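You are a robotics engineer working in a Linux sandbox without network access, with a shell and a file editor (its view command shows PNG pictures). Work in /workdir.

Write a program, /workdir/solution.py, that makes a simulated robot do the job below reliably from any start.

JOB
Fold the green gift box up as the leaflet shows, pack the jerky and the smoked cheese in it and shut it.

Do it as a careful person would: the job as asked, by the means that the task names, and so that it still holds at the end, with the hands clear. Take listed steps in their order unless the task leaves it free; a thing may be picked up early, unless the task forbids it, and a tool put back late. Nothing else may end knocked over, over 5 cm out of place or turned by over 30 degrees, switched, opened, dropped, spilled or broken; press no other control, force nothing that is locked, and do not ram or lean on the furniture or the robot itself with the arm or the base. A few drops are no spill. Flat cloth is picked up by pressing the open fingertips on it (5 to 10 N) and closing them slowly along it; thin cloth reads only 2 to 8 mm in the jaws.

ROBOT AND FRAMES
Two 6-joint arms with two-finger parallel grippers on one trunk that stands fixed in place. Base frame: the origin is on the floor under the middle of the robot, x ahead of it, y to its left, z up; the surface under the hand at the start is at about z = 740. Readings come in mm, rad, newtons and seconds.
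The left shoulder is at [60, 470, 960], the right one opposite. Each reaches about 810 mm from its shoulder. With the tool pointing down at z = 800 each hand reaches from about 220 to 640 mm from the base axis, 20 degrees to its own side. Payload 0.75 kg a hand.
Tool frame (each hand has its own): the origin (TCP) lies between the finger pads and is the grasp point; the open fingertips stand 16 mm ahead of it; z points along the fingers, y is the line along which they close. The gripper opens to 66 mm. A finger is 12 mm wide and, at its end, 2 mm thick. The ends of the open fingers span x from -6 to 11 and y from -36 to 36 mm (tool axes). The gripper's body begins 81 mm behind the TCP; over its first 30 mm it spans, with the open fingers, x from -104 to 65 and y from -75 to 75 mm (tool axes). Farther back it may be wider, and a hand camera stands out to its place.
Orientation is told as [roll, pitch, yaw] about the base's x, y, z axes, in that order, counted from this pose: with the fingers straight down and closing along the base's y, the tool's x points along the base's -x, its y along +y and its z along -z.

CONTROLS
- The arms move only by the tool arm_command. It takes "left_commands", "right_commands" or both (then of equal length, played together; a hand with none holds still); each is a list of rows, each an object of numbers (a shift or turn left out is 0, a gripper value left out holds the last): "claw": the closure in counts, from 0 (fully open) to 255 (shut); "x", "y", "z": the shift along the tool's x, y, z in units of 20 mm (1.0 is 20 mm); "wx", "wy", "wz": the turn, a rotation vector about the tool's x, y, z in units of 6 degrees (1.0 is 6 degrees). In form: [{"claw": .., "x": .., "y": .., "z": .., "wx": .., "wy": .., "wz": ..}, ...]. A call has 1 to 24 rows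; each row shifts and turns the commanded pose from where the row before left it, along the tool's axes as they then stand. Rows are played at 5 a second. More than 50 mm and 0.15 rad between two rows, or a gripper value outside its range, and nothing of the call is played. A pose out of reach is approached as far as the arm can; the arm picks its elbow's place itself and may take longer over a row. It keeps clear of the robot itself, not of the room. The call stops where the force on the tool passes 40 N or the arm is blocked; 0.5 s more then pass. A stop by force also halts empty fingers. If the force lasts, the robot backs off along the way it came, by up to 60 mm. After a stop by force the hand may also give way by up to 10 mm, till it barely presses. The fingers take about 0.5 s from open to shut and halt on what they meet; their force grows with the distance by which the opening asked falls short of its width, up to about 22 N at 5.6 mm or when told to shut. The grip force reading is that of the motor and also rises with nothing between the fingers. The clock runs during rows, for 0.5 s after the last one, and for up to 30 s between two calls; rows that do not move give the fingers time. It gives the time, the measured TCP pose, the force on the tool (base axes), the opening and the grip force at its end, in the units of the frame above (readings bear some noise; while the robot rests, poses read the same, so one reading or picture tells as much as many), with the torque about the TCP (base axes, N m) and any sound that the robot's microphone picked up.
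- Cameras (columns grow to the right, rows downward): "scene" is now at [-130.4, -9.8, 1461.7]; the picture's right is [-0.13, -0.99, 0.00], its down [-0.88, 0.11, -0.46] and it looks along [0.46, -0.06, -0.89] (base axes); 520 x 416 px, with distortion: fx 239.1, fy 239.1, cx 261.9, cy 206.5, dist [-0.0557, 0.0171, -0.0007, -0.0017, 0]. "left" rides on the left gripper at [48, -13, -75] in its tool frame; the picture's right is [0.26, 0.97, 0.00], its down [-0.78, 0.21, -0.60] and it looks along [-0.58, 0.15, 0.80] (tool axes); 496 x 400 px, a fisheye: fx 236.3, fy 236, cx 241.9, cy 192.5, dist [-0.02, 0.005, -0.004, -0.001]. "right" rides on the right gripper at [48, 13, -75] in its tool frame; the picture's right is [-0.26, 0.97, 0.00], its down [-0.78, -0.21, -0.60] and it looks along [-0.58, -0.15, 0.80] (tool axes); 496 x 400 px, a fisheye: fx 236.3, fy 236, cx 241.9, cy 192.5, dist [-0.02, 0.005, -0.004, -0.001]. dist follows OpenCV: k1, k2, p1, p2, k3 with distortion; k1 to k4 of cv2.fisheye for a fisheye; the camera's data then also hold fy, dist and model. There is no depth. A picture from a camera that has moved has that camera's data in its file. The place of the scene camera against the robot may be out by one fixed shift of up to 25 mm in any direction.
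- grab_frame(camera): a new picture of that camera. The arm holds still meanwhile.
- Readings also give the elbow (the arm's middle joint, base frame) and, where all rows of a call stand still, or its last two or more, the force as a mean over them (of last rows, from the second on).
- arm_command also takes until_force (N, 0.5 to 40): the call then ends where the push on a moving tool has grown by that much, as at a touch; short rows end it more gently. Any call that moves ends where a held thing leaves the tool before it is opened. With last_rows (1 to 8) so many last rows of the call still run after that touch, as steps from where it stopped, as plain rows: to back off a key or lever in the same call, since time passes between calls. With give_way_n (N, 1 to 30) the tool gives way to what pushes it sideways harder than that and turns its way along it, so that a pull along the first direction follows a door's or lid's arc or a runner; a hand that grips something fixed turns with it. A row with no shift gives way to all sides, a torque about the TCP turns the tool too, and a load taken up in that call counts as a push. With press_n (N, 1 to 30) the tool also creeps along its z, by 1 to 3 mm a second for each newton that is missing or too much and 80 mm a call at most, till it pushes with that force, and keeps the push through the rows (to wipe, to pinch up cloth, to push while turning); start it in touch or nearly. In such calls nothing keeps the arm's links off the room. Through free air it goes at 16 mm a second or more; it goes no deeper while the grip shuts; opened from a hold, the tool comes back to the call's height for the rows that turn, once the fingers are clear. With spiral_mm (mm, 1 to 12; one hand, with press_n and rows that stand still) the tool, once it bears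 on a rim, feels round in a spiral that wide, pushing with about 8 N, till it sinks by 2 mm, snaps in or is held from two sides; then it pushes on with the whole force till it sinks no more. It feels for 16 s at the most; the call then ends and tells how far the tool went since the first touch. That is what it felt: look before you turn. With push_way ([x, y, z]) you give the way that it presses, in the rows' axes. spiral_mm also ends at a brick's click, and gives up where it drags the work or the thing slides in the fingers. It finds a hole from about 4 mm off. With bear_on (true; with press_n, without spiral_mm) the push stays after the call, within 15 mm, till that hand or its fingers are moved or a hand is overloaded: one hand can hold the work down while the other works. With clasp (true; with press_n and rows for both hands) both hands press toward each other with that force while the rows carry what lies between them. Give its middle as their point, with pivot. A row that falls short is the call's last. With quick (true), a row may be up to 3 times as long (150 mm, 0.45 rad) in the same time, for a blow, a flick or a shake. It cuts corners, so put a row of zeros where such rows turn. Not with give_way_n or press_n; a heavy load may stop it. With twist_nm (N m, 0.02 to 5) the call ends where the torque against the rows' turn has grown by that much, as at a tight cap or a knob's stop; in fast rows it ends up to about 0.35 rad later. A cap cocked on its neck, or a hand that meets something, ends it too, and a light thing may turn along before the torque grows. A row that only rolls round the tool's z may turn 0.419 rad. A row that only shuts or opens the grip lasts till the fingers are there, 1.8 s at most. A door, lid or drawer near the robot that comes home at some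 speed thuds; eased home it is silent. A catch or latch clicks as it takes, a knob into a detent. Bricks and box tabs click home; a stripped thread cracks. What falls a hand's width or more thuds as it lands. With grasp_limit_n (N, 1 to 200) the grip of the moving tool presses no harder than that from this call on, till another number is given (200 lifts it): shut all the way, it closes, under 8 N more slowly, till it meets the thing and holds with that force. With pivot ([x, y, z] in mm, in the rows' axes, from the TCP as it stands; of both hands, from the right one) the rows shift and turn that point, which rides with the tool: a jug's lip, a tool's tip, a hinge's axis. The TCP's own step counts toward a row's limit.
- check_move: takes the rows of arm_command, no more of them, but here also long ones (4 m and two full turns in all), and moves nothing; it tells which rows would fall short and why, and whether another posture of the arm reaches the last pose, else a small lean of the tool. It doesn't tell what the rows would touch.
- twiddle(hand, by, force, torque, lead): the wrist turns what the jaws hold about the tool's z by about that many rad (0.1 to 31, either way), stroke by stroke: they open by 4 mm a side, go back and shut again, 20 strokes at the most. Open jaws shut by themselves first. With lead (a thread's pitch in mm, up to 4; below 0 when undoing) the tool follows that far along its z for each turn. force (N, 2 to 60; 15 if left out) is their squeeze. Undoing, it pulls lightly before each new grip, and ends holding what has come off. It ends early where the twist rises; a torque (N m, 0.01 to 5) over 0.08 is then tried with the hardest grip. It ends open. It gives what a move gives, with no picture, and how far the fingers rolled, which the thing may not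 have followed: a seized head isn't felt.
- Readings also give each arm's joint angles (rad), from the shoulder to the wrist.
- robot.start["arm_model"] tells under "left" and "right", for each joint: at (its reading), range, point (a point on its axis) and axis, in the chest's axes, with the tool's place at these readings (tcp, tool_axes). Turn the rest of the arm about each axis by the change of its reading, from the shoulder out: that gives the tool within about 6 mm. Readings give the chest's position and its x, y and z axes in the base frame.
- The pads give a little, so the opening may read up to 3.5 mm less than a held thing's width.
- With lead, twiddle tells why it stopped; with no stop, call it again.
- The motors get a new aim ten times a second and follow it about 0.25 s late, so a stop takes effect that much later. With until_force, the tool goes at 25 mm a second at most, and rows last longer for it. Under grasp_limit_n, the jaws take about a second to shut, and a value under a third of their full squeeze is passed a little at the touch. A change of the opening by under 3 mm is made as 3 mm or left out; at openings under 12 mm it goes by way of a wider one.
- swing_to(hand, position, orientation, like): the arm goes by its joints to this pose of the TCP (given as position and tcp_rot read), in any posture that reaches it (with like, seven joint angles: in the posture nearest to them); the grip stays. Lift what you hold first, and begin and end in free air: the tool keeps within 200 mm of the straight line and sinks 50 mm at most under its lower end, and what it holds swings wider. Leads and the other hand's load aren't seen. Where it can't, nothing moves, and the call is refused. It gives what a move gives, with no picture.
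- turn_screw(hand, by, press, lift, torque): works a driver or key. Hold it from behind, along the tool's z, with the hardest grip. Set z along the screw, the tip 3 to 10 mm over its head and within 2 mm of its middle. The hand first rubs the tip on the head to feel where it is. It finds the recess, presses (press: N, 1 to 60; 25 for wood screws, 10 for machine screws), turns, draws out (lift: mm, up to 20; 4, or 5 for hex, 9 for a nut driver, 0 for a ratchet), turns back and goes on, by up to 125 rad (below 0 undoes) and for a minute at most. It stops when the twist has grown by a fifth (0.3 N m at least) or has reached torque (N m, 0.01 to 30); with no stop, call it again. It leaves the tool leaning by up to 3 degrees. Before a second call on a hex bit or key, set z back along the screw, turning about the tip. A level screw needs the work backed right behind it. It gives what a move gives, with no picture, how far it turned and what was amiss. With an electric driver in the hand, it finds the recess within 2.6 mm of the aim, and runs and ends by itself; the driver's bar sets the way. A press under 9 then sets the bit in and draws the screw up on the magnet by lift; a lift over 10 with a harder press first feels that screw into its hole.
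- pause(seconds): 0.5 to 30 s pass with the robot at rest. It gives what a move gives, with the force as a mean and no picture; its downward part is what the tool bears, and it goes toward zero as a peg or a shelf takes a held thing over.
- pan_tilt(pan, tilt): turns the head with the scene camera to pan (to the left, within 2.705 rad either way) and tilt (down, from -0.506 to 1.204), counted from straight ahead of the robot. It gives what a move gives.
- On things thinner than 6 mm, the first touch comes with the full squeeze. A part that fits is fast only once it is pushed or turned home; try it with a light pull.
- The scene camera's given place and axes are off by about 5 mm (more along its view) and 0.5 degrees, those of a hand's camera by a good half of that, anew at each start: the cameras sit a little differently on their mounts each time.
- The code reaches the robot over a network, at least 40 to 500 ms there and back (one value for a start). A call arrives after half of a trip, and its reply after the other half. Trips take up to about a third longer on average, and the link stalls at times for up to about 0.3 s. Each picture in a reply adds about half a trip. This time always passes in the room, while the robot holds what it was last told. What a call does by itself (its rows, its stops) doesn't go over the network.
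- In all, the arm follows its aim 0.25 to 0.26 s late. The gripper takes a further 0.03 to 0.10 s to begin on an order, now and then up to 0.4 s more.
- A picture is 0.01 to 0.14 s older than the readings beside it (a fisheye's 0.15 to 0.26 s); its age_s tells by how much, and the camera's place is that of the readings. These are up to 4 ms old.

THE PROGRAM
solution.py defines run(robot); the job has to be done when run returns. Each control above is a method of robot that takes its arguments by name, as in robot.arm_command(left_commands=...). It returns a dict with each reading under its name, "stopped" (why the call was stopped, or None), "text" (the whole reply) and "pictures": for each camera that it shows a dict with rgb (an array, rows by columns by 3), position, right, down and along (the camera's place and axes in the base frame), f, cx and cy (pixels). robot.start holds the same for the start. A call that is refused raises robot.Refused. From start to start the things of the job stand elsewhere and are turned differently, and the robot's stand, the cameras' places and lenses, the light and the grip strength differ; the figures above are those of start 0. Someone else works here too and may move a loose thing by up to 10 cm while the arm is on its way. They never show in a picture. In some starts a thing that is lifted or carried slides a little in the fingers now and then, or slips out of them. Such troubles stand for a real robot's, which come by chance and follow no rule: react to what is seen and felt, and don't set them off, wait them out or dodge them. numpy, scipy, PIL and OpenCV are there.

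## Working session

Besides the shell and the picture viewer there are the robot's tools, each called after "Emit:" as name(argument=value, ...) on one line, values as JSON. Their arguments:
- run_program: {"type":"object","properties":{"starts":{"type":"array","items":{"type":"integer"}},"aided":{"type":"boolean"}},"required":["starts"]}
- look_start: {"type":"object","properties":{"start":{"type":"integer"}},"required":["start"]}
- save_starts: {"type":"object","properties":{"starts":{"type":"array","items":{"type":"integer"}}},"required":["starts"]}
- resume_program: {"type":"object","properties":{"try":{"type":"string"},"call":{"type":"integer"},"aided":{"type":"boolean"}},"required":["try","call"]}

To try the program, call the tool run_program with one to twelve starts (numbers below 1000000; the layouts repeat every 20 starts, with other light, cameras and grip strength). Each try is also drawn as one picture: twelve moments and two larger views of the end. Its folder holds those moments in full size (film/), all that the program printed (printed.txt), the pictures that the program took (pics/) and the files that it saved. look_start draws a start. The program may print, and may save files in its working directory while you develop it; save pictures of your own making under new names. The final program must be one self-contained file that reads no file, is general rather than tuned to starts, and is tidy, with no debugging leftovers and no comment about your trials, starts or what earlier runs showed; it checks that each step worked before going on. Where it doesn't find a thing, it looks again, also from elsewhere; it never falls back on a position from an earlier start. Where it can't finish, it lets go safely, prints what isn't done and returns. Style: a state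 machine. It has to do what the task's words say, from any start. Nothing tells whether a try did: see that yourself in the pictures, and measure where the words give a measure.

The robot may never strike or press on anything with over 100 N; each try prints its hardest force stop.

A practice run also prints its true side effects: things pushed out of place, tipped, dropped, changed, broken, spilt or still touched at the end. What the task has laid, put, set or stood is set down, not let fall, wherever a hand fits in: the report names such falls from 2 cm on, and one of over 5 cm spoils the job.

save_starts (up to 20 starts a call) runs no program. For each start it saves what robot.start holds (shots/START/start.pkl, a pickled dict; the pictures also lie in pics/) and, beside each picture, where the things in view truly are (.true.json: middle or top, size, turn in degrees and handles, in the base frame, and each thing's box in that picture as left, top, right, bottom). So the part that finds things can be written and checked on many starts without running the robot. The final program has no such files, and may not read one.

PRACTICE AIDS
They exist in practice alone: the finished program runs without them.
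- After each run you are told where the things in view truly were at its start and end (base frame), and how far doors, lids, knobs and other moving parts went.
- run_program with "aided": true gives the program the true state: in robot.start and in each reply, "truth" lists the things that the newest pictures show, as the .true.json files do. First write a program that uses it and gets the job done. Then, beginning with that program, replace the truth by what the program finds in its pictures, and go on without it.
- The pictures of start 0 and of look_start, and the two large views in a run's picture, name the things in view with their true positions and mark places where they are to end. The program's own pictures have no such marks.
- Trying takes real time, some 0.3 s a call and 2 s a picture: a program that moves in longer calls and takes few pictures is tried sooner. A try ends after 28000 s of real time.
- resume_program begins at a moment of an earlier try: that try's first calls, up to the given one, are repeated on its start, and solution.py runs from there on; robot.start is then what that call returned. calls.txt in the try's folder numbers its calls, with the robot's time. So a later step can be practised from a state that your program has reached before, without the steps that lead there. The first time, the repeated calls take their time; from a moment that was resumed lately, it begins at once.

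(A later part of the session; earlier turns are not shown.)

```bash
cd /workdir; head -c 29000 dev/parts/4_job.py
```

```text
# ---------------------------------------------------------------- the job

def facing(azimuth, lean_azimuth=0, lean=0):
    """Tool axes whose camera looks down toward an azimuth, the wrist then leaning as told."""
    return turn(heading(lean_azimuth + 90), lean) @ tool(-Z, heading(azimuth + 90))


def over_front(u, v, z, lean, gap, force=NO_FORCE, pitch=0, finger=-1):
    """A way for the right hand, leaning back from the front wall, by its outer or inner fingertip."""
    axes = leaning(-90, lean, V)
    return by_finger(vec(u, v, z), turn(axes[:, 1], -pitch) @ axes, gap, finger, force)


def astride_front(u, z, gap, down=0, pitch=6, tilt=0):
    """A way astride the finished front wall, which may tip the box about the wall's foot."""
    way, tipped, foot = over_front(u, -78.3 - gap / 2, z, 0, gap, -down * Z, pitch), turn(U, tilt), -83.1 * V
    return way._replace(point=foot + tipped @ (way.point - foot), axes=tipped @ way.axes)


def behind_lid(v, z, elevation, force=NO_FORCE):
    """A way for the open left hand behind the lid, by its upper fingertip."""
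    return by_finger(vec(0, v, z), from_behind(elevation), OPEN, -1, force)


def against_lid(ajar, force=NO_FORCE):
    """The same with that fingertip on the lid, which stands ajar by so many degrees.

    The lower fingertip passes well behind the lid's hinge and ends against the back wall.
    """
    point = on_lid(90, 90 - ajar, 187) - 2.5 * rising(270 - ajar)
    return behind_lid(point[1], point[2], np.interp(ajar, [28, 42, 84], [55, 60, 25]), force)


def on_top_of_lid(v, z, down=0):
    """A way for the shut right hand over the front of the lowered lid."""
    return Way(vec(0, v, z), leaning(-90, 30, V), -down * Z, 0)


def footprint(pack, place, margin_along=0, margin_across=0):
    """Points that cover a pack lying at x, y, yaw."""
    along = np.linspace(-1, 1, 15)[:, None, None] * (pack.length / 2 + margin_along) * heading(place[2])
    across = np.linspace(-1, 1, 9)[None, :, None] * (pack.width / 2 + margin_across) * heading(place[2] + 90)
    return (vec(*place[:2], 0) + along + across).reshape(-1, 3)


def differ(place, other):
    """Whether jaws that are set for a pack at one place would miss it at the other."""
    along, across, _ = vec(*(place - other)[:2], 0) @ turn(Z, other[2])
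    return abs(along) > 20 or abs(across) > 6 or abs(sin(place[2] - other[2])) > sin(12)


class Job:
    """The state machine. A state is a method and its arguments.

    A state that ends leads on to the next one of STATES, or back to the one that it returns. One
    that raises Trouble is tried again after the hands have let go. Each has TRIES tries.
    """

    STATES = [
        ("find_blank",), ("calibrate", "right"), ("calibrate", "left"), ("lay_out",), ("make_room",),
        ("loosen_inner_wall",), ("raise_side", FAR), ("raise_side", NEAR),
        ("fold_ears", FAR), ("fold_ears", NEAR),
        ("crease_front",), ("roll_front",), ("latch_front",),
        ("raise_back",), ("fold_wing", NEAR), ("fold_wing", FAR), ("fold_flap",),
        ("pack", "smoked cheese"), ("pack", "jerky"), ("shut_lid",), ("press_lid",),
    ]
    TRIES = 6
    SIDES_Y, WALLS_Y, PACKING_Y = 170, 35, -5
    LEANS = [(0, 0), (0, 10), (15, 0), (30, 0)]
    RESTS = {"left": Way(vec(290, 420, 220), facing(-20), gap=OPEN),
             "right": Way(vec(310, -320, 200), facing(50), gap=OPEN)}

    def __init__(self, robot):
        self.rig = Rig(robot)
        self.box = self.rig.estimate
        self.left, self.right = self.rig.arms
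        self.leaflet = None
        self.done = set()

    def run(self, state=STATES[0]):
        setbacks = Counter()
        while state and setbacks[state] < self.TRIES:
            try:
                detour = getattr(self, state[0])(*state[1:])
            except Trouble as trouble:
                print(f"{state[0]}: {trouble}")
                self.let_go()
                detour = state
            if detour:
                setbacks[state] += 1
                state = detour
            else:
                self.done.add(state)
                state = (self.STATES + [None])[self.STATES.index(state) + 1]
        if state:
            self.let_go()
            print("Not done:", ", ".join(" ".join(map(str, s)) for s in self.STATES[self.STATES.index(state):]))
        else:
            print("The box is folded, packed and shut.")

    # ---- what all states use

    def let_go(self):
        """Frees the hand that moved last, then the one that held for it, and takes both out of the way."""
        rig = self.rig
        for arm in sorted(rig.arms, key=lambda arm: arm is not rig.last_moved):
            for step in (self.draw_back, rig.take_up, self.rest):
                try:
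                    step(arm)
                except Trouble as trouble:
                    print(f"letting go: {trouble}")

    def draw_back(self, arm):
        """Opens a hand that holds something and draws it back along its fingers; a shut one rises clear."""
        rig, here = self.rig, self.rig.here(arm)
        if arm.opening < 1:
            arm.pressing = False
            rig.go(arm, [here, shifted(here, -30 * here.axes[:, 2])], slack=np.inf, wait=0)
            rig.lift(arm, 70)
            return
        arm.pressing, gap = False, min(OPEN, max(arm.opening + 12, 24))
        rig.open(arm, gap)
        if here.point[2] < 200:
            rig.go(arm, [shifted(here, -60 * here.axes[:, 2])._replace(gap=min(OPEN, gap + 20))], 20, slack=np.inf)

    def rest(self, arm):
        """Takes a hand up and to its own side, out of the scene camera's way."""
        self.rig.use(vec(0, 0, 0))
        way, here = self.RESTS[arm.name], self.rig.here(arm)
        if here.point[2] < 110:
            self.rig.lift(arm, 110 - here.point[2])
        self.rig.travel(arm, way, wait=0)
        self.rig.use(self.box.pose)

    def look(self, arm, way=None, unsure=(), needed=True):
        """Finds the box with a hand's camera, from a way if one is given, else with the scene camera."""
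        rig = self.rig
        if way is not None:
            rig.travel(arm, way)
        rig.pause(0.5)
        found = self.box.observe(rig.picture(arm.name), unsure)
        if needed and not found and not self.box.observe(rig.picture("scene"), unsure):
            raise Trouble("the box is not to be seen")
        rig.use(self.box.pose)
        return found

    def approach(self, arm, way, unsure=()):
        """Looks from a way near the box, and anew as long as the box turns out to have moved."""
        for _ in range(3):
            before = self.box.pose
            self.box.expect_pose(before)
            self.look(arm, way, unsure)
            if np.linalg.norm((self.box.pose - before) * [1, 1, 2]) < 20:
                return
        raise Trouble("the box does not lie still")

    def overlook(self, unsure=()):
        """Looks down on the whole box with the left hand."""
        self.approach(self.left, Way(vec(-50, 90, 150), facing(-55), gap=OPEN), unsure)

    def is_at(self, x, y):
        return bool(np.all(np.abs(self.box.pose - [x, y, 0]) < [7, 12, 4]))

    @property
    def work_x(self):
        """How far from the robot the box is worked on, with room for the hands before the leaflet."""
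        return np.clip(self.leaflet - 172, 330, 368)

    @property
    def front_x(self):
        """The same for the front wall, at which both arms are nearly stretched."""
        return min(self.work_x, 340)

    # ---- finding things and learning the arms' errors

    def find_blank(self):
        rig = self.rig
        for arm in rig.arms:
            self.rest(arm)
            rig.take_up(arm)
        self.box.expect_pose(vec(380, 100, 0))
        if not self.box.observe(rig.picture("scene"), anywhere=True):
            rig.use(vec(0, 0, 0))
            rig.travel(self.left, Way(vec(290, 180, 300), facing(-30)))
            rig.pause(0.5)
            if not self.box.observe(rig.picture("left"), anywhere=True):
                raise Trouble("the blank is not to be seen")

    def calibrate(self, hand):
        """Looks at the flat blank from many sides with one hand."""
        rig, arm = self.rig, self.left if hand == "left" else self.right
        if arm is self.left:
            middle = max(self.box.pose[1] + 90, 120)
            views = [(290, 150, 220, facing(-50)), (280, 0, 140, facing(10)), (330, -70, 130, facing(80)),
                     (300, 150, 120, facing(0, 90, 50)), (330, 130, 120, facing(-90, 90, -10)),
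                     (360, 140, 120, facing(-170, 90, 40)), (370, 0, 130, facing(-170))]
        else:
            middle = min(self.box.pose[1] - 130, -60)
            views = [(300, -80, 220, facing(60)), (290, 40, 130, facing(10)), (330, 130, 130, facing(-60, -100, 20)),
                     (290, 0, 100, facing(0, -90, 45)), (330, -20, 110, facing(90, -90, 10)),
                     (370, 20, 110, facing(160, -90, 35)), (370, 20, 130, facing(140))]
        seen = 0
        for x, y, z, axes in views:
            rig.use(vec(0, middle, 0))
            seen += self.look(arm, Way(vec(x, y, z), axes), needed=False)
        if seen < 4:
            raise Trouble(f"the {hand} camera saw too little of the blank")
        self.rest(arm)

    def set_finger_on_blank(self, arm):
        """Presses the left fingertips on the flat lid or the right ones on the flat front wall."""
        rig = self.rig
        v, axes = (200, tool(-Z, U)) if arm is self.left else (-110, leaning(-110, 28, -U))
        rig.use(self.box.pose)
        u = np.clip(350 - rig.to_base(Way(v * V, axes))[0][0], -55, 55)
        self.look(arm, Way(vec(u, v, 90), rig.rotation.T @ axes, gap=OPEN))
        height = CARD + max(6 * axes[2, 0], -11 * axes[2, 0])
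        way = Way(vec(u, v, height), rig.rotation.T @ axes, gap=0)
        rig.go(arm, [shifted(way, 50 * Z)], wait=0)
        rig.press(arm, way, 10)
        self.box.touched(arm.name, arm.q, TABLE + height)

    def find_leaflet(self):
        """The x of the foot of the leaflet that stands behind the box."""
        view, xs = self.rig.picture("scene"), np.arange(420.0, 700, 3)
        paper = self.box.from_above(view, view.white, xs, np.arange(0.0, 400, 8), 0) > 0.6
        paper = cv2.erode(paper.astype(np.uint8), np.ones((5, 1)), anchor=(0, 0))
        feet = np.where(paper.any(0), xs[paper.argmax(0)], xs[-1])
        return np.percentile(feet, 12)

    # ---- moving the box

    def drag_blank(self, x, y):
        """Slides the blank over the table with a fingertip of each hand."""
        rig, force = self.rig, 10
        for arm in rig.arms:
            self.set_finger_on_blank(arm)
        start, goal = self.box.pose, vec(x, y, 0)
        count = int(np.linalg.norm((goal - start) * [1, 1, 3.5]) / 12) + 1
        paths = []
        for arm in rig.arms:
            rig.use(start)
            spot, (last, axes), path = rig.felt(arm), arm.tip(arm.aim), []
            for t in np.arange(1, count + 1) / count:
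                rig.use(start + (goal - start) * t)
                point = rig.to_base(Way(spot, axes))[0]
                path.append(Way(point - TABLE * Z, axes, force * (0.45 * unit((point - last) * [1, 1, 0] + 1e-9) - Z)))
                last, arm.pressing = point, False
            paths.append(path + [path[-1]._replace(force=-force * Z), path[-1]._replace(force=NO_FORCE)])
        rig.use(vec(0, 0, 0))
        self.box.expect_pose(goal)
        rig.go_both(*paths, wait=0)
        rig.go_both(*([shifted(rig.here(arm), 110 * Z)] for arm in rig.arms), wait=0)
        self.rest(self.right)

    def carry_by_side(self, x, y):
        """Shifts the half folded box with the left hand, by its near side."""
        rig, left = self.rig, self.left
        way = Way(vec(-SIDE_HINGE, 30, 28), tool(-Z, -U))
        rig.travel(left, shifted(way, 55 * Z)._replace(gap=50), wait=0)
        rig.go(left, [way])
        if rig.grip(left, 15) < 1:
            raise Trouble("the side is not between the fingers")
        rig.go(left, [shifted(way, 3 * Z)], wait=0)
        self.box.expect_pose(vec(x, y, 0))
        rig.use(self.box.pose)
        rig.go(left, [shifted(way, 3 * Z), way], 15)
        rig.open(left, 50)
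        rig.lift(left, 55)

    def carry_by_front(self, x, y):
        """Shifts the box by its front wall, which the right hand holds."""
        rig = self.rig
        way = rig.here(self.right)
        self.box.expect_pose(vec(x, y, 0))
        rig.go(self.right, [way], wait=0)
        rig.use(self.box.pose)
        rig.go(self.right, [way], 15)

    def bring_to(self, x, y, unsure=()):
        """Looks at the open box and shifts it until it lies square at x, y."""
        for _ in range(3):
            self.overlook(unsure)
            if self.is_at(x, y):
                return
            if ("raise_side", NEAR) in self.done:
                self.carry_by_side(x, y)
            else:
                self.drag_blank(x, y)
        raise Trouble("the box does not stay where it is put")

    def side_station(self, su):
        """The far side is folded well before the leaflet, the near one well off the robot's base."""
        return (np.clip(self.leaflet - 185, 310, 385) if su == FAR else 389), self.SIDES_Y

    def lay_out(self):
        self.leaflet = self.find_leaflet()
        self.drag_blank(*self.side_station(FAR))
        self.overlook()
        self.look(self.left, Way(vec(0, -167, 90), tool(-Z, V)), needed=False)
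        self.look(self.left, Way(vec(100, 50, 90), tool(-Z, U)), needed=False)
        self.rest(self.left)
        self.look(self.right, Way(vec(-40, -250, 100), leaning(-90, 40, V), gap=OPEN), needed=False)
        self.rest(self.right)
        self.box.observe(self.rig.picture("scene"))
        self.box.end_calibration()

    # ---- the sides and their ears

    def lever_up(self, hinge, outward, length, jaws, inset, start, top):
        """Bends a flat panel up: one fingertip presses inside its hinge, the other tips its edge.

        Tells whether the edge has stayed between the fingers.
        """
        rig, left, force = self.rig, self.left, 18

        def opened(roll, gap=OPEN, down=0):
            axes = tool(sin(roll) * outward - cos(roll) * Z, jaws * (cos(roll) * outward + sin(roll) * Z))
            return by_finger(hinge - inset * outward + CARD * Z, axes, gap, -jaws, -down * Z)

        def squeezing(roll, down):
            way = opened(roll, np.interp(roll, rolls, gaps), down)
            return way._replace(gap=0, force=way.force - 5 * outward)

        angles = np.arange(start, 110.0)
        along, up = length * cos(angles) + inset, length * sin(angles) - CARD / 2
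        depth = along[0] * sin(2) + up[0] * cos(2)
        gaps = np.sqrt(along ** 2 + up ** 2 - depth ** 2)
        rolls = np.degrees(np.arctan2(up, along) - np.arctan2(depth, gaps))
        rig.press(left, opened(-2), force)
        rig.go(left, [squeezing(-2, force)], 1.5, wait=2, grasp_limit_n=10)
        rig.go(left, [squeezing(roll, force - max(roll, 0) / 12) for roll in np.linspace(-2, top, top // 4 + 2)[1:]], wait=3)
        held = 45 < left.opening < 64
        rig.go(left, [squeezing(top, 5), opened(top, down=2)], wait=0)
        left.pressing = False
        rig.go(left, [shifted(opened(roll), min(8, 4 + 4 * i) * Z)
                      for i, roll in enumerate(np.linspace(top, -2, top // 6 + 2))], angle=0.14, wait=0)
        return held

    def prise(self, panel, first, further):
        """Levers a panel up twice, and anew for each time that it slips. Tells whether it has risen."""
        held = 0
        for angles in (first, further, further, further):
            if held < 2:
                held += self.lever_up(*panel, *angles)
        return held > 0

    def loosen_inner_wall(self):
        """Bends the inner wall up a little, so that a finger can get under it later."""
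        self.bring_to(*self.side_station(FAR))
        hinge = INNER_HINGE * V
        self.approach(self.left, Way(hinge + [0, -26, 90], tool(-Z, V), gap=OPEN))
        if not self.prise((hinge, -V, INNER_HEIGHT, -1, 8), (0, 30), (7, 42)):
            raise Trouble("the inner wall keeps slipping off the finger")
        self.rig.lift(self.left, 80)
        self.box.expect("inner", 16)

    def sweep_side(self, su, start, top):
        """Pushes a side over with the outer fingertip, so far that it springs back to upright."""
        rig, left, outward = self.rig, self.left, su * U
        hinge, axes = su * SIDE_HINGE * U + 50 * V, tool(-Z, outward)

        def pushing(angle, share=1):
            normal, force = cos(angle) * Z - sin(angle) * outward, np.interp(angle, [start, start + 10, 90, 132, 150], [1, 3, 3, 5, 9])
            if angle <= 90:
                point = (SIDE_HEIGHT * cos(angle) + 1.5) * outward + max(3, SIDE_HEIGHT * sin(angle) - 13) * Z
                return by_finger(hinge + point, axes, OPEN, 1, -share * force * outward)
            point = (SIDE_HEIGHT - 13) * (cos(angle) * outward + sin(angle) * Z) + 1.5 * (Z - normal)
            return by_finger(hinge + point, axes, OPEN, 1, share * force * normal)

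        rig.go(left, [pushing(a) for a in np.linspace(start, 90, 8)], 10, wait=0)
        rig.go(left, [pushing(a) for a in (100, 112, 124, 135, 142, 147, top)], 10, wait=2)
        rig.pause(3)
        clear = by_finger(hinge + 16 * outward + (SIDE_HEIGHT + 15) * Z, axes, OPEN, 1)
        rig.go(left, [pushing(a, 0) for a in (130, 110, 90)] + [clear], 15, wait=0)

    def raise_side(self, su):
        """Levers a side off the table and sweeps it over. From above, a flat one may look half raised."""
        rig, left, side, outward = self.rig, self.left, ("side", su), su * U
        hinge, axes = su * SIDE_HINGE * U + 50 * V, tool(-Z, outward)
        hold, above = Way(vec(0, -65, CARD), leaning(-105, 40, V), gap=0), Way(hinge - 10 * outward + 95 * Z, axes, gap=OPEN)
        self.bring_to(*self.side_station(su))
        rig.travel(left, above, wait=0)
        rig.travel(self.right, shifted(hold, 67 * Z), wait=0)
        rig.press(self.right, hold, 20)
        self.approach(left, above, [side])
        for top in (152, 156, 160):
            angle = self.box.angle(side)
            if angle > 85:
                break
            self.box.expect(side, angle, 20)
            if angle < 60:
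                rig.go(left, [shifted(above, 35 * outward - 40 * Z)], wait=0)
                self.prise((hinge, outward, SIDE_HEIGHT, 1, 7), (0, 24), (11, 36))
                angle = 20
            else:
                beside = hinge + (SIDE_HEIGHT * cos(angle) + 10) * outward
                rig.go(left, [by_finger(beside + z * Z, axes, OPEN, 1)
                              for z in (70, max(5, SIDE_HEIGHT * sin(angle) - 14))], 15)
            self.sweep_side(su, min(angle + 5, 80), top)
            self.box.expect(side, 88)
            for sv in (FRONT, BACK):
                self.box.expect(("ear", su, sv), -20, 10)
            self.look(left, shifted(above, -20 * outward), [side])
        rig.lift(self.right, 60)
        rig.travel(self.right, shifted(hold, vec(0, -160, 80)), wait=0)
        if self.box.angle(side) < 83:
            raise Trouble(f"a side stands at only {self.box.angle(side):.0f} degrees")

    def fold_ear(self, su, sv):
        """Turns an ear in; a back one so far that the back wall can later rise past it."""
        rig, left, ear = self.rig, self.left, ("ear", su, sv)
        top, radius, height = (152, 34, 32) if sv == FRONT else (165, 42, 37)

        def holding(angle, up=0, gap=None):
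            along = cos(angle) * sv * V - sin(angle) * su * U
            return Way(vec(su * SIDE_HINGE, sv * EAR_HINGE, height + up) + radius * along,
                       tool(-Z, np.cross(su * along, Z)), gap=gap)

        start = self.box.angle(ear) if self.box.angle(ear) > 25 else -22
        rig.travel(left, holding(start, 45, 52), wait=0)
        rig.go(left, [holding(start)])
        if rig.grip(left, 15) < 1:
            raise Trouble("an ear is not between the fingers")
        rig.go(left, [holding(a) for a in np.linspace(start, top, int((top - start) / 8) + 2)[1:]], angle=0.142)
        rig.pause(3)
        held = left.opening > 1
        rig.go(left, [holding(a) for a in np.linspace(top, 90, 11)[1:]], angle=0.142, wait=0)
        rig.open(left, 30)
        rig.lift(left, 45)
        self.box.expect(ear, top / 2 + 9 if held else 40, 3 if held else 20)
        if not held:
            raise Trouble("an ear slipped out of the fingers")

    def fold_ears(self, su):
        rig, ears = self.rig, [("ear", su, sv) for sv in (FRONT, BACK)]
        x = max(self.work_x, 349) if su == NEAR else self.work_x
        self.bring_to(x, self.SIDES_Y, unsure=ears)
        hold = Way(vec(max(-su * 65, 290 - x), -178, CARD), leaning(-85, 29, heading(-su * 42)), gap=0)
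        rig.travel(self.right, shifted(hold, 50 * Z), wait=0)
        rig.press(self.right, hold, 18)
        for ear in ears:
            if self.box.angle(ear) < 78:
                self.fold_ear(*ear[1:])
        self.box.expect("inner", 7)
        rig.lift(self.right, 50)
        rig.go(self.right, [shifted(rig.here(self.right), vec(su * 40, -90, 40))], wait=0)

    # ---- the double front wall

    def hold_floor(self):
        """Has the left hand hold the box down at the place where the front wall is folded."""
        if not self.left.pressing:
            way = Way(vec(0, 22, CARD), leaning(90, 33, V), gap=0)
            self.make_room()
            self.bring_to(self.front_x, self.WALLS_Y, ["front", "inner"])
            self.rig.travel(self.left, shifted(way, 87 * Z), wait=0)
            self.rig.press(self.left, way, 24)

    def front_folds(self):
        """The front wall's angle and the inner wall's slope."""
        return self.box.angle("front"), sum(self.box.angle(hinge) for hinge in ("front", "top", "inner"))

    def get_under_inner_wall(self):
        """Slips a fingertip under the low inner wall and lifts that until it lies along the finger.

        The card's edge sticks on the pad, so the finger goes deeper only as the wall rises.
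        """
        rig, right, gap = self.rig, self.right, 58
        self.approach(right, Way(vec(-40, -240, 110), leaning(-90, 35, V), gap=OPEN), ["inner"])

        def skimming(v, z):
            return over_front(0, v, z, 50, gap)

        def under(front, reach, below, lean, gap, force=0):
            return over_front(*on_inner_wall(front, 3, 11, reach, CARD / 2 + below), lean, gap, force * rising(80 - front))

        rig.travel(right, skimming(-208, 50), wait=0)
        rig.go(right, [skimming(-208, 14), skimming(-206, 2)], 10)
        rig.go(right, [skimming(-196, 3.5), skimming(-184, 4.5), under(8, 38, 4.5, 49, gap, 2),
                       under(20, 30, 3.5, 46, gap, 2), under(30, 22, 0, 44, gap, 2)], 8)
        rig.go(right, [under(30, 22, 0, 44, g) for g in [*np.arange(gap - 11, 2, -11), 0]], wait=3, grasp_limit_n=200)

    def crease_front(self):
        """Creases the inner wall on the table and lifts the front wall by it."""
        rig, right = self.rig, self.right

        def holding(front, slope, force=NO_FORCE, out=0, gap=None):
            return Way(on_inner_wall(front, 0, slope - front, reach + out, 0), leaning(-90, 90 - slope, V), force, gap)

        self.hold_floor()
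        (front, slope), reach = self.front_folds(), 22
        if front > 25 and slope > 70:
            return
        if slope < 42:
            self.get_under_inner_wall()
        else:
            rig.travel(right, holding(front, slope, out=63, gap=36), wait=0)
            rig.go(right, [holding(front, slope)])
            rig.grip(right)
        if right.opening < 1:
            raise Trouble("the inner wall is not between the fingers")
        hinges = rig.felt(right) + np.arange(50.0)[:, None] * rig.here(right).axes[:, 2] - FRONT_HINGE * V - CARD / 2 * Z
        reach = np.clip(np.count_nonzero(np.hypot(*hinges[:, 1:].T) > 59.5), 18, 40)
        rig.go(right, [holding(15, 44), holding(0, 44), holding(0, 44, -10 * Z)], 10)
        rig.go(right, [holding(0, slope, -10 * Z) for slope in np.linspace(44, 98, 8)[1:]], angle=0.142)
        rig.pause(2)
        rig.go(right, [holding(f, 96, 3 * rising(90 - f), 5) for f in range(0, 71, 14)], 12)
        rig.pause(2)
        for hinge, angle in (("front", 36), ("top", 3), ("inner", 48)):
            self.box.expect(hinge, angle, 3)
        if right.opening < 1:
            raise Trouble("the inner wall slipped out of the fingers")
        rig.go(right, [holding(52, 92, out=5), holding(34, 88, out=5)], 16, wait=0)
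        rig.open(right, 27)
        rig.lift(right, 40)

    def roll_front(self):
        """Rolls the inner wall over the ears into the box and squeezes the double wall shut."""
        rig, right, u = self.rig, self.right, 64
        if not self.left.pressing:
            return ("crease_front",)

        def behind(v, z, lean, gap, force=NO_FORCE):
            return over_front(u, v, z, lean, gap, force, finger=1)

        def spanning(front, top, inner, lean, force, reach=36, pitch=0):
            point, normal = on_inner_wall(front, top, inner, reach), rising(270 - front)
            gap = (1.5 - (point - FRONT_HINGE * V - 1.5 * Z) @ normal) / -(leaning(-90, lean, V)[:, 1] @ normal)
            return over_front(u, *point[1:], lean, min(gap, OPEN), force, pitch, finger=1)

        rig.travel(right, behind(-165, 108, 35, 40), wait=0, grasp_limit_n=10)
        rig.go(right, [behind(-160, 80, 50, 46), behind(-150, 68, 55, 46)], 20)
        rig.go(right, [behind(-132, 70, 55, 46), behind(-105, 77, 55, 46, V), spanning(65, 4, 74, 54, 1.5 * V - Z),
                       spanning(76, 5, 76, 46, 1.5 * V - 2 * Z), spanning(85, 8, 80, 35, V - 3 * Z)], 8)
        for hinge, angle in (("front", 52), ("top", 25), ("inner", 72)):
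            self.box.expect(hinge, angle, 8)
        rig.go(right, [spanning(*folds, V - 7 * Z, 38, pitch) for *folds, pitch in (
            (88, 10, 102, 26, -1), (89, 12, 120, 18, -2), (90, 26, 124, 10, -5), (90, 44, 122, 4, -7))], 6)
        for height in (22, 20, 18, 18):
            rig.go(right, [astride_front(u, 20, 0, 4, -8)], wait=4, grasp_limit_n=200)
            if 5 < right.opening < 11:
                return
            rig.go(right, [over_front(u, -85, height, 0, min(right.opening + 8, 40), -7 * Z, -8)], wait=3)
        raise Trouble("the front wall does not close between the fingers")

    def latch_front(self):
        """Presses the wall's top down till the tabs click, while the right hand keeps the wall shut.

        That grip is eased until the inner wall slides in it. Tabs that miss their slots are
        relieved and squeezed over them again.
        """
        rig, left, right, clicks = self.rig, self.left, self.right, self.rig.clicks
        if not left.pressing:
            return ("crease_front",)
        floor, aside, height = rig.here(left), Way(vec(-70, 50, 105), leaning(180, 2, -U)), rig.felt(right)[2]

        def on_top(z, force=0):
            return Way(vec(-72, -76, z), aside.axes, -force * Z, 0)

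        def caging(gap, force):
            return astride_front(64, height, gap, force, -8)

        rig.go(right, [caging(0, 8)], wait=0)
        rig.lift(left, 80)
        rig.travel(left, aside, wait=0)
        rig.go(left, [shifted(on_top(80), -10 * U), on_top(70)])
        rig.go(left, [on_top(60)], 4)
        left.pressing = True
        for force in (26, 28, 30):
            rig.go_both([on_top(58.5, 12), on_top(57, 20), on_top(56, force)], [caging(0, 12)])
            for limit in (10, 7, 5, 3):
                if rig.clicks == clicks:
                    rig.go(right, [caging(0, limit + 2)], wait=3, grasp_limit_n=limit)
            rig.go(right, [caging(0, 3), caging(13, 3)], wait=3)
            if rig.clicks > clicks:
                rig.pause(3)
                break
            rig.go(left, [on_top(58.5, 6)])
            rig.go(right, [caging(0, 6)], wait=4, grasp_limit_n=200)
        rig.lift(left, 35)
        rig.go(left, [aside], wait=0)
        if rig.clicks == clicks:
            rig.travel(left, shifted(floor, 87 * Z), wait=0)
            rig.press(left, floor, 24)
            rig.open(right, 40)
            raise Trouble("the tabs did not click")
        for hinge, angle in (("front", 90), ("top", 86), ("inner", 94)):
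            self.box.expect(hinge, angle, 1)
        for su in (FAR, NEAR):
            for hinge in (("side", su), ("ear", su, FRONT)):
                self.box.expect(hinge, 89.5, 1)
        rig.go(left, [shifted(aside, vec(20, 70, 50))], wait=0)
        self.release_front()

    # ---- the back wall and the lid

    def clamp_front(self, down=14):
        """Holds the box by the middle of its front wall and presses it on the table."""
        rig, right = self.rig, self.right
        if not 5 < right.opening < 13:
            rig.travel(right, astride_front(10, 80, 36), wait=0)
            rig.go(right, [astrid
```

```bash
cd /workdir; tail -c +28800 dev/parts/4_job.py
```

```text
s it on the table."""
        rig, right = self.rig, self.right
        if not 5 < right.opening < 13:
            rig.travel(right, astride_front(10, 80, 36), wait=0)
            rig.go(right, [astride_front(10, 18, 36)])
            if not 5 < rig.grip(right) < 13:
                raise Trouble("the front wall is not between the fingers")
        rig.go(right, [astride_front(10, 18 - down / 7, 0, down)])

    def release_front(self):
        self.rig.open(self.right, 24)
        self.rig.lift(self.right, 80)

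    def look_at_lid(self, unsure=("back",)):
        self.approach(self.left, Way(vec(-60, 250, 230), facing(-40), gap=OPEN), unsure)

    def hold_box_at(self, y, x=None, unsure=("back",)):
        """Looks at the box and has the right hand hold it square at its place."""
        x = x or self.work_x
        self.look_at_lid(unsure)
        if not self.is_at(x, y):
            self.clamp_front(0)
            self.carry_by_front(x, y)
            self.look_at_lid()
        self.clamp_front()

    def raise_back(self):
        """Tips the box to get a finger under the lid, and lifts the back wall upright by it."""
        rig, left, right = self.rig, self.left, self.right
        self.hold_box_at(self.WALLS_Y)

        def under(back, lid, elevation):
            return by_finger(on_lid(back, lid, 285) - 1.5 * rising(elevation + 90), from_behind(elevation), OPEN, 1)

        rig.travel(left, Way(vec(0, 375, 125), from_behind(25), gap=OPEN), wait=0)
        tilt = np.clip(15 - 0.6 * self.box.angle("back"), 0, 15)
        rig.go(right, [astride_front(10, 18, 0, 5, tilt=tilt)], angle=0.06, wait=2)
        rig.go(left, [Way(vec(0, 345, 100), from_behind(25)), Way(vec(0, 285, 85), from_behind(25))])
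        rig.go(right, [astride_front(10, 18, 0, 5), astride_front(10, 16, 0, 14)], angle=0.06)
        rig.go(left, [under(*pose) for pose in (
            (12, 6, 35), (25, 14, 50), (40, 18, 62), (58, 18, 70), (72, 18, 76), (86, 18, 80))], 25)
        rig.pause(2)
        rig.go(left, [under(*pose) for pose in ((65, 10, 68), (45, 4, 55), (36, 0, 42))], 25, wait=0)
        rig.go(left, [shifted(rig.here(left), 70 * rising(45))], wait=0)
        self.box.expect("back", 38)
        self.box.expect("lid", 0, 2)
        self.look_at_lid(["back", "lid"])
        if self.box.angle("back") < 28:
            raise Trouble("the back wall has not stayed up")

    def fold_wing(self, su, top=156, slant=33):
        """Turns a wing in two grips; the second is slanted to keep the fingers off the lid."""
        rig, left, wing = self.rig, self.left, ("wing", su)
        self.hold_box_at(self.WALLS_Y, max(self.work_x, 358) if su == NEAR else self.work_x)
        back, lid, start = self.box.angle("back"), self.box.angle("lid"), self.box.angle(wing)
        along, normal = rising(back + lid), rising(back + lid + 90)

        def holding(angle, slanted=0, off=0, gap=None):
            out = cos(angle) * su * U + sin(angle) * normal
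            wrist = cos(slanted * slant) * along + sin(slanted * slant) * out
            point = on_lid(back, lid, 245 + 3 * slanted) + su * WING_HINGE * U + (35 - 2 * slanted) * out
            return Way(point + off * wrist, tool(-wrist, np.cross(out, along)), gap=gap)

        def pinch():
            if rig.grip(left) < 1:
                raise Trouble("a wing is not between the fingers")

        rig.travel(left, holding(start, off=100, gap=40), wait=0)
        rig.go(left, [holding(start)])
        if start < 70:
            pinch()
            rig.go(left, [holding(a) for a in [*np.arange(start + 8, 88, 8), 88, 80, 72]], angle=0.142, wait=0)
            start = 72
            self.box.expect(wing, 45, 15)
        rig.go(left, [holding(start, gap=14), holding(start), holding(start, 1)], angle=0.142, wait=0)
        pinch()
        rig.go(left, [holding(a, 1) for a in np.linspace(start, top, 12)[1:]], angle=0.142)
        rig.pause(4)
        rig.go(left, [holding(a, 1) for a in np.linspace(top, 90, 9)[1:]], angle=0.142, wait=0)
        rig.open(left, 24)
        rig.go(left, [holding(90, 1, 50), shifted(holding(90, 1, 50), 50 * along)], wait=0)
        self.box.expect(wing, 86)
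        self.box.expect("flap", -15, 10)
        self.box.expect("back", back, 3)
        self.box.expect("lid", lid, 4)
        self.look_at_lid([wing])
        if self.box.angle(wing) < 75:
            raise Trouble(f"a wing stands at only {self.box.angle(wing):.0f} degrees")

    def turn_flap(self, top=122, low=18):
        """Bends the flap over by its edge, with the lid laid back so that the hand can follow it."""
        rig, left = self.rig, self.left
        back, lid = self.box.angle("back"), self.box.angle("lid")
        start = np.clip(self.box.angle("flap"), -12, 140 - back - lid)

        def holding(back_wall, lid_fold, angle, off=0, gap=None):
            slope = back_wall + lid_fold + angle
            return Way(on_lid(back_wall, lid_fold, FLAP_HINGE) + (14 + off) * rising(slope), from_behind(slope), gap=gap)

        rig.travel(left, holding(back, lid, start, 70, 50), wait=0)
        rig.go(left, [holding(back, lid, start)])
        if rig.grip(left) < 1:
            raise Trouble("the flap is not between the fingers")
        if lid > 8:
            rig.go(left, [holding(*folds, start) for folds in np.linspace((back, lid), (30, -12), 10)[1:]], angle=0.142)
            back, lid = 30, 0
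        rig.go(left, [holding(np.interp(a, [start, start + 85], [back, low]), lid, a)
                      for a in np.linspace(start, top, 18)[1:]], angle=0.142)
        rig.pause(3)
        rig.go(left, [holding(np.interp(a, [68, top], [back, low]), lid, a) for a in np.linspace(top, 68, 7)[1:]],
               angle=0.142, wait=0)
        rig.open(left, 24)
        rig.go(left, [holding(back, lid, 68, 50)], wait=0)
        self.box.expect("flap", 68)
        self.box.expect("back", 33)

    def fold_flap(self):
        self.hold_box_at(self.WALLS_Y)
        if self.box.angle("flap") < 55:
            self.turn_flap()
            self.look_at_lid(["back", "lid", "flap"])
            if self.box.angle("flap") < 45:
                raise Trouble("the flap has not stayed up")
        self.carry_by_front(self.work_x, self.PACKING_Y)
        self.release_front()
        self.rest(self.left)

    # ---- the food

    def grasp_axes(self, place, upright=False):
        """The most upright tool axes, by pitch and roll, with which the right hand can take a pack."""
        point, along = vec(*place[:2], TABLE + 7), heading(place[2])
        along *= np.sign(along @ (self.right.chain.points[0] - point))
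        across = np.cross(Z, along)
        for (pitch, roll), sign in product(self.LEANS[:1] if upright else self.LEANS, (1, -1)):
            axes = turn(along, sign * roll) @ turn(across, pitch) @ tool(-Z, -across)
            if self.can_hold(point, axes):
                return axes
        return None

    def can_hold(self, point, axes):
        """Whether the right hand has room, reach and bend of the wrist to spare for a pose in the base frame."""
        outward = unit((point - self.right.chain.points[0]) * [1, 1, 0])
        body = point + np.array([(x, y, -97) for x in (-104, 65) for y in (-75, 75)]) @ axes.T
        joints = self.right.joints(point + 25 * outward, axes)
        return (np.all((body[:, 0] > PLATE_EDGE + 35) | (body[:, 2] > PLATE_TOP + 35))
                and joints is not None and abs(joints[3]) < 0.9 and joints[4] > 0.5)

    def search_table(self, name):
        """Finds a pack on the table with the scene camera, or else with the right hand's."""
        rig, corners = self.rig, ((220, -480), (740, 120))
        self.rest(self.right)
        score, place = self.box.find_pack(rig.picture("scene"), name, *corners)
        for way in (Way(vec(320, -280, 260), facing(30)), Way(vec(400, -150, 260), facing(-60))):
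            if score < 0.27:
                rig.use(vec(0, 0, 0))
                rig.travel(self.right, way)
                rig.pause(0.5)
                score, place = self.box.find_pack(rig.picture("right"), name, *corners)
        if score < 0.27:
            raise Trouble(f"the {name} is not to be seen")
        return place

    def close_look(self, name, place):
        """Looks at a pack from close by and at a slant, against the glare of its film."""
        rig, right, best = self.rig, self.right, (0.27, None)
        rig.use(vec(0, 0, 0))
        for swing in (0, 60, -60):
            inward = unit((right.chain.points[0] - vec(*place[:2], 0)) * [1, 1, 0])
            azimuth = np.degrees(np.arctan2(-inward[1], -inward[0])) + swing
            spot = vec(*place[:2], 75) - 70 * heading(azimuth)
            spot += inward * max(0, np.linalg.norm((spot - right.chain.points[0])[:2]) - 560)
            rig.travel(right, Way(np.maximum(spot, [260, -450, 0]), facing(azimuth), gap=OPEN))
            rig.pause(0.5)
            found = self.box.find_pack(rig.picture("right"), name, place[:2] - 120, place[:2] + 120)
            if found[0] > best[0] and np.linalg.norm(found[1][:2] - place[:2]) > 25:
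                place, best = found[1], found
                continue
            best = max(best, found, key=lambda f: f[0])
            if best[0] > 0.55:
                break
        if best[1] is None:
            raise Trouble(f"the {name} is not where it was")
        return best[1]

    def pick(self, name, place, axes):
        rig, right = self.rig, self.right
        rig.use(vec(0, 0, 0))
        way = Way(vec(*place[:2], 7 + abs(axes[2, 1]) * 25), axes, gap=OPEN)
        rig.travel(right, shifted(way, 60 * Z))
        rig.pause(0.5)
        score, seen = self.box.find_pack(rig.picture("right"), name, place[:2] - 100, place[:2] + 100)
        if score > 0.27 and differ(seen, place):
            if differ(self.close_look(name, place), place):
                raise Trouble(f"the {name} has been moved")
            rig.travel(right, shifted(way, 60 * Z))
        rig.go(right, [shifted(way, 25 * Z), way], 20, wait=2)
        if not -5 < rig.grip(right, 6, wait=7) - PACKS[name].width < 10:
            raise Trouble(f"the {name} is not between the fingers")
        rig.go(right, [shifted(way, 32 * Z)._replace(gap=0)], 15, wait=0, carrying=True)
        return way.point[2]

    def put(self, name, way):
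        """Lowers the held pack onto what is under a way and lets it go."""
        rig, right, width = self.rig, self.right, PACKS[name].width
        if right.opening < width - 6:
            raise Trouble(f"the {name} has slipped out of the fingers")
        rig.go(right, [shifted(way, 18 * Z)], 20, wait=0, carrying=True)
        rig.go(right, [way._replace(force=-2 * Z)], 6, carrying=True)
        rig.open(right, width + 9)
        rig.lift(right, 85)

    def pull_in(self, name, place):
        """Draws a pack that lies too far off nearer. Only steep fingertips stick on its film."""
        rig, right, shoulder = self.rig, self.right, self.right.chain.points[0] * [1, 1, 0]
        spot = min(footprint(PACKS[name], place, -15, -15), key=lambda point: np.linalg.norm(point - shoulder))
        inward = unit(shoulder - spot)
        rig.use(vec(0, 0, 0))
        for lean in (20, 30, 36, 40, 44):
            way = Way(spot + PACKS[name].height * Z, tool(-sin(lean) * inward - cos(lean) * Z, -inward), gap=0)
            if right.joints(*rig.to_base(shifted(way, -8 * inward))) is not None:
                break
        else:
            way = shifted(way, 5 * inward)
        rig.travel(right, shifted(way, 30 * inward + 45 * Z))
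        rig.press(right, way, 3)
        right.pressing = False
        rig.go(right, [shifted(rig.here(right), 70 * inward)._replace(force=-3 * Z)], 5)
        rig.lift(right, 60)

    def in_the_way(self, name, place):
        """Whether a pack lies where the box or the hands will have to go."""
        x, y, _ = footprint(PACKS[name], place, 5, 5).T
        front, work = self.front_x, self.work_x
        zones = ((-255, front - 60, front + 30), (-230, front - 80, front + 75), (-175, front - 100, work + 100),
                 (-130, front - 130, work + 130), (-40, 0, work + 190))
        return any(np.any((y > right) & (x > near) & (x < far)) for right, near, far in zones)

    def is_clear(self, name, place):
        return not self.in_the_way(name, place + [0, 8, 0])

    def is_handy(self, name, place):
        return self.grasp_axes(place, upright=True) is not None

    def bare_spots(self, view, name, place, axes):
        """The bare spots on which the hand can lay a pack, nearest first, each with the tool's axes."""
        pack, camera = PACKS[name], self.box.camera(view, self.box.x)[:2]
        bare = view.woody & (view.light > -0.4) & (view.yellow < 0.14)
        spots = [vec(x, y, place[2] + twist) for x in range(300, 551, 15) for y in range(-415, -144, 15)
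                 for twist in (0, 45, -45)]
        for spot in sorted(spots, key=lambda s: np.linalg.norm(s - place)):
            points = footprint(pack, spot, 12, 30)
            off = (points - vec(*place[:2], 0)) @ turn(Z, place[2])
            own = np.all(np.abs(off[:, :2]) < vec(pack.length, pack.width) / 2 + 16, 1)
            free = own | (view.sample(bare, view.project(points + TABLE * Z, *camera)) > 0.5)
            turned = turn(Z, spot[2] - place[2]) @ axes
            if free.all() and self.can_hold(vec(*spot[:2], TABLE + 7), turned):
                yield spot, turned

    def set_aside(self, name, place, wishes):
        """Moves a pack to a bare spot that meets all the wishes, or else at least the first."""
        rig = self.rig
        for _ in range(4):
            self.rest(self.right)
            view = rig.picture("scene")
            place = self.close_look(name, place)
            axes = self.grasp_axes(place)
            if axes is not None:
                break
            self.pull_in(name, place)
            place = self.search_table(name)
        else:
            raise Trouble(f"the {name} is out of reach")
        for needs in (wishes, wishes[:1]):
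            for spot, turned in self.bare_spots(view, name, place, axes):
                if np.linalg.norm(spot[:2] - place[:2]) > 30 and all(need(name, spot) for need in needs):
                    way = Way(vec(*spot[:2], self.pick(name, place, axes) + 0.5), turned)
                    rig.travel(self.right, shifted(way, 32 * Z), wait=0, carrying=True)
                    self.put(name, way)
                    return spot
        raise Trouble(f"there is no bare spot for the {name}")

    def make_room(self):
        for name in PACKS:
            place = self.search_table(name)
            if self.in_the_way(name, place):
                self.set_aside(name, place, [self.is_clear, self.is_handy])
        self.rest(self.right)

    def look_inside(self):
        """Looks into the open box with the right hand and tells where each pack lies in it."""
        rig = self.rig
        rig.use(self.box.pose)
        self.approach(self.right, Way(vec(0, -115, 130), facing(90, -90, -5), gap=OPEN), ["back"])
        view, middle, inside = self.rig.last_view, self.box.pose[:2], {}
        for name in PACKS:
            score, place = self.box.find_pack(view, name, middle - 70, middle + 70)
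            if score > 0.2:
                inside[name] = place
        return inside

    def lies_well(self, name, place):
        """Whether a pack in the box leaves room for the wings and the flap."""
        u, v, _ = ((footprint(PACKS[name], place) - vec(*self.box.pose[:2], 0)) @ turn(Z, self.box.pose[2])).T
        return np.abs(u).max() < 75 and -64 < v.min() and v.max() < 80

    def pack(self, name):
        rig, right = self.rig, self.right
        place = self.look_inside().get(name)
        if place is None:
            place = self.search_table(name)
            place = self.close_look(name, place)
            if not self.is_handy(name, place):
                place = self.close_look(name, self.set_aside(name, place, [self.is_handy]))
        elif self.lies_well(name, place):
            return
        axes = self.grasp_axes(place, upright=True)
        if axes is None:
            raise Trouble(f"the {name} is out of reach")
        height = self.pick(name, place, axes)
        self.box.observe(rig.picture("scene"))
        rig.use(self.box.pose)
        way, here = Way(vec(PACKS[name].slot, 6, height + CARD + 0.5), tool(-Z, -U)), rig.here(right)
        if here.point[1] < -175:
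            rig.travel(right, Way(vec(here.point[0], -175, here.point[2]), here.axes), wait=0, carrying=True)
        rig.go(right, [shifted(rig.here(right), 40 * Z)], wait=0, carrying=True)
        rig.travel(right, shifted(way, 68 * Z), carrying=True)
        self.put(name, way)
        place = self.look_inside().get(name)
        if place is None or not self.lies_well(name, place):
            raise Trouble(f"the {name} does not lie as it should in the box")

    # ---- shutting the box

    def expect_sprung_lid(self):
        """A lid that has been brought over and let go again stands about upright."""
        for hinge, angle in (("back", 46), ("lid", 44), ("flap", 68)):
            self.box.expect(hinge, angle)

    def tuck_flap(self, aim):
        """Pushes the flap in while the lid stands ajar, lowers both, and feels whether it went in.

        The height of the flap follows from where the left fingertip has come to rest on the lid.
        """
        rig, left, right = self.rig, self.left, self.right

        def tucking(ajar, flap, off=0, force=0):
            slope = 180 - ajar + flap
            point = on_lid(90, 90 - ajar, FLAP_HINGE) + 25 * rising(slope) - (2.5 + off) * rising(slope + 90)
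            return over_front(*point, 58, 0, force * rising(slope + 90), 4)

        def felt_ajar(meant):
            return meant - 2 + 1.1 * (rig.felt(left) - rig.here(left).point) @ rising(90 - meant)

        rig.go(left, [against_lid(aim, 3 * rising(270 - aim))], 4, wait=2)
        wide = felt_ajar(aim)
        if wide < 19:
            return False
        rig.go(right, [tucking(wide, 60, 22), tucking(wide, 66)], 10)
        rig.go_both([against_lid(aim, -3 * Z - push * V) for push in (2, 4)],
                    [tucking(wide, 85, 0, 3), tucking(wide, 102, 0, 4), tucking(wide, 116, 0, 5)], 5, wait=2)
        rig.go_both([against_lid(ajar, -np.interp(ajar, [10, 18], [8, 4]) * Z - 4 * V) for ajar in np.linspace(aim, 10, 7)[1:]],
                    [tucking(ajar, min(94 + ajar, 116), 0, 5) for ajar in np.linspace(wide, 10, 7)[1:]], 10, wait=2)
        went_in = rig.felt(right)[1] - rig.here(right).point[1] > 3 and felt_ajar(10) < 18
        rig.go_both([against_lid(10, -4 * Z)], [tucking(12, 100, 5), tucking(13, 100, 35)], 12)
        if not went_in:
            return False
        rig.go(left, [against_lid(7, -4 * Z)], wait=2)
        return self.lid_gives_way()

    def lid_gives_way(self):
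        """Sets the right fingertips on the lid's front, and takes them off again if the flap props it up."""
        rig, right = self.rig, self.right
        rig.travel(right, on_top_of_lid(-100, 120), wait=0)
        rig.go(right, [on_top_of_lid(-58, 110), on_top_of_lid(-60, 80, 2)], wait=2)
        if rig.felt(right)[2] < 88:
            return True
        rig.go(right, [on_top_of_lid(-58, 115), on_top_of_lid(-115, 120)], wait=0)
        return False

    def push_lid_home(self):
        """Goes on down with the right fingertips until the lid is flush."""
        rig, right, aim = self.rig, self.right, 64
        for _ in range(5):
            rig.go(right, [on_top_of_lid(-60, aim, 4)], 4, wait=3)
            proud = rig.felt(right)[2] - 56.5
            if not 1 < proud < 16:
                break
            aim -= min(0.8 * proud + 0.5, 5)
        rig.lift(right, 50)
        for hinge, angle, deviation in (("back", 90, 1), ("lid", 90, 3), ("flap", 92, 2)):
            self.box.expect(hinge, angle, deviation)
        for su in (FAR, NEAR):
            self.box.expect(("wing", su), 88, 1)
            self.box.expect(("ear", su, BACK), 89.5, 1)

    def shut_lid(self):
        """The left hand brings the lid over, the right one backs the box and then tucks the flap in."""
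        rig, left, right = self.rig, self.left, self.right
        if self.box.angle("lid") < 20:
            self.hold_box_at(self.PACKING_Y, unsure=["back", "lid", "flap"])
        elif self.lid_gap() > 20:
            self.clamp_front()
        else:
            return
        if self.box.angle("flap") < 30:
            return ("fold_flap",)

        def bearing(*angles):
            return [against_lid(ajar, 3 * rising(270 - ajar)) for ajar in angles]

        def backing(z, lean, gap, force=0):
            return over_front(10, -83.5, z, lean, gap, force * V, 4)

        rig.travel(left, behind_lid(320, 150, 30), wait=0)
        rig.go(left, [behind_lid(280, 88, 25), behind_lid(215, 82, 25)])
        rig.go(left, [behind_lid(165, 100, 25), behind_lid(120, 110, 25), against_lid(84, -V)], 15)
        rig.go(right, [astride_front(10, 18, 0), backing(22, 0, 18), backing(38, 0, 18, 2), backing(39, 15, 20, 2),
                       backing(40, 32, 24, 3), backing(42, 48, 26, 3)], wait=0)
        rig.go(left, bearing(74, 64, 56), 8)
        rig.go(left, bearing(48, 44), 5)
        self.expect_sprung_lid()
        rig.go(right, [over_front(10, -92, 52, 50, 26, pitch=4), over_front(0, -125, 75, 58, 0, pitch=4)], wait=0)
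        rig.go(left, bearing(36), 5, wait=0)
        if not any(self.tuck_flap(aim) for aim in (28, 32, 36)):
            raise Trouble("the flap does not go in behind the front wall")
        rig.go(right, [on_top_of_lid(-60, 70, 2)])
        rig.lift(left, 60)
        self.rest(left)
        self.push_lid_home()

    def press_lid(self):
        """Presses the front wall's top and then the lid down flush, and sees that they stay so."""
        rig, right, on_wall = self.rig, self.right, Way(vec(0, -77, 56), tool(-Z, -U), gap=0)
        if self.lid_gap() < 20:
            rig.travel(right, shifted(on_wall, 40 * Z), wait=0)
            rig.press(right, on_wall, 24)
            rig.pause(3)
            rig.lift(right, 50)
            if self.lid_gives_way():
                self.push_lid_home()
                if self.lid_gap() > 4:
                    raise Trouble("the lid is not down")
                self.rest(right)
                return
        self.expect_sprung_lid()
        return ("shut_lid",)

    def lid_gap(self):
        """Looks by how many degrees the lid stands ajar."""
        self.look(self.right, Way(vec(-28, -215, 135), facing(90, -90, 10), gap=OPEN), ["back", "lid", "flap"])
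        return 180 - self.box.angle("back") - self.box.angle("lid")


def run(robot):
    Job(robot).run()
```

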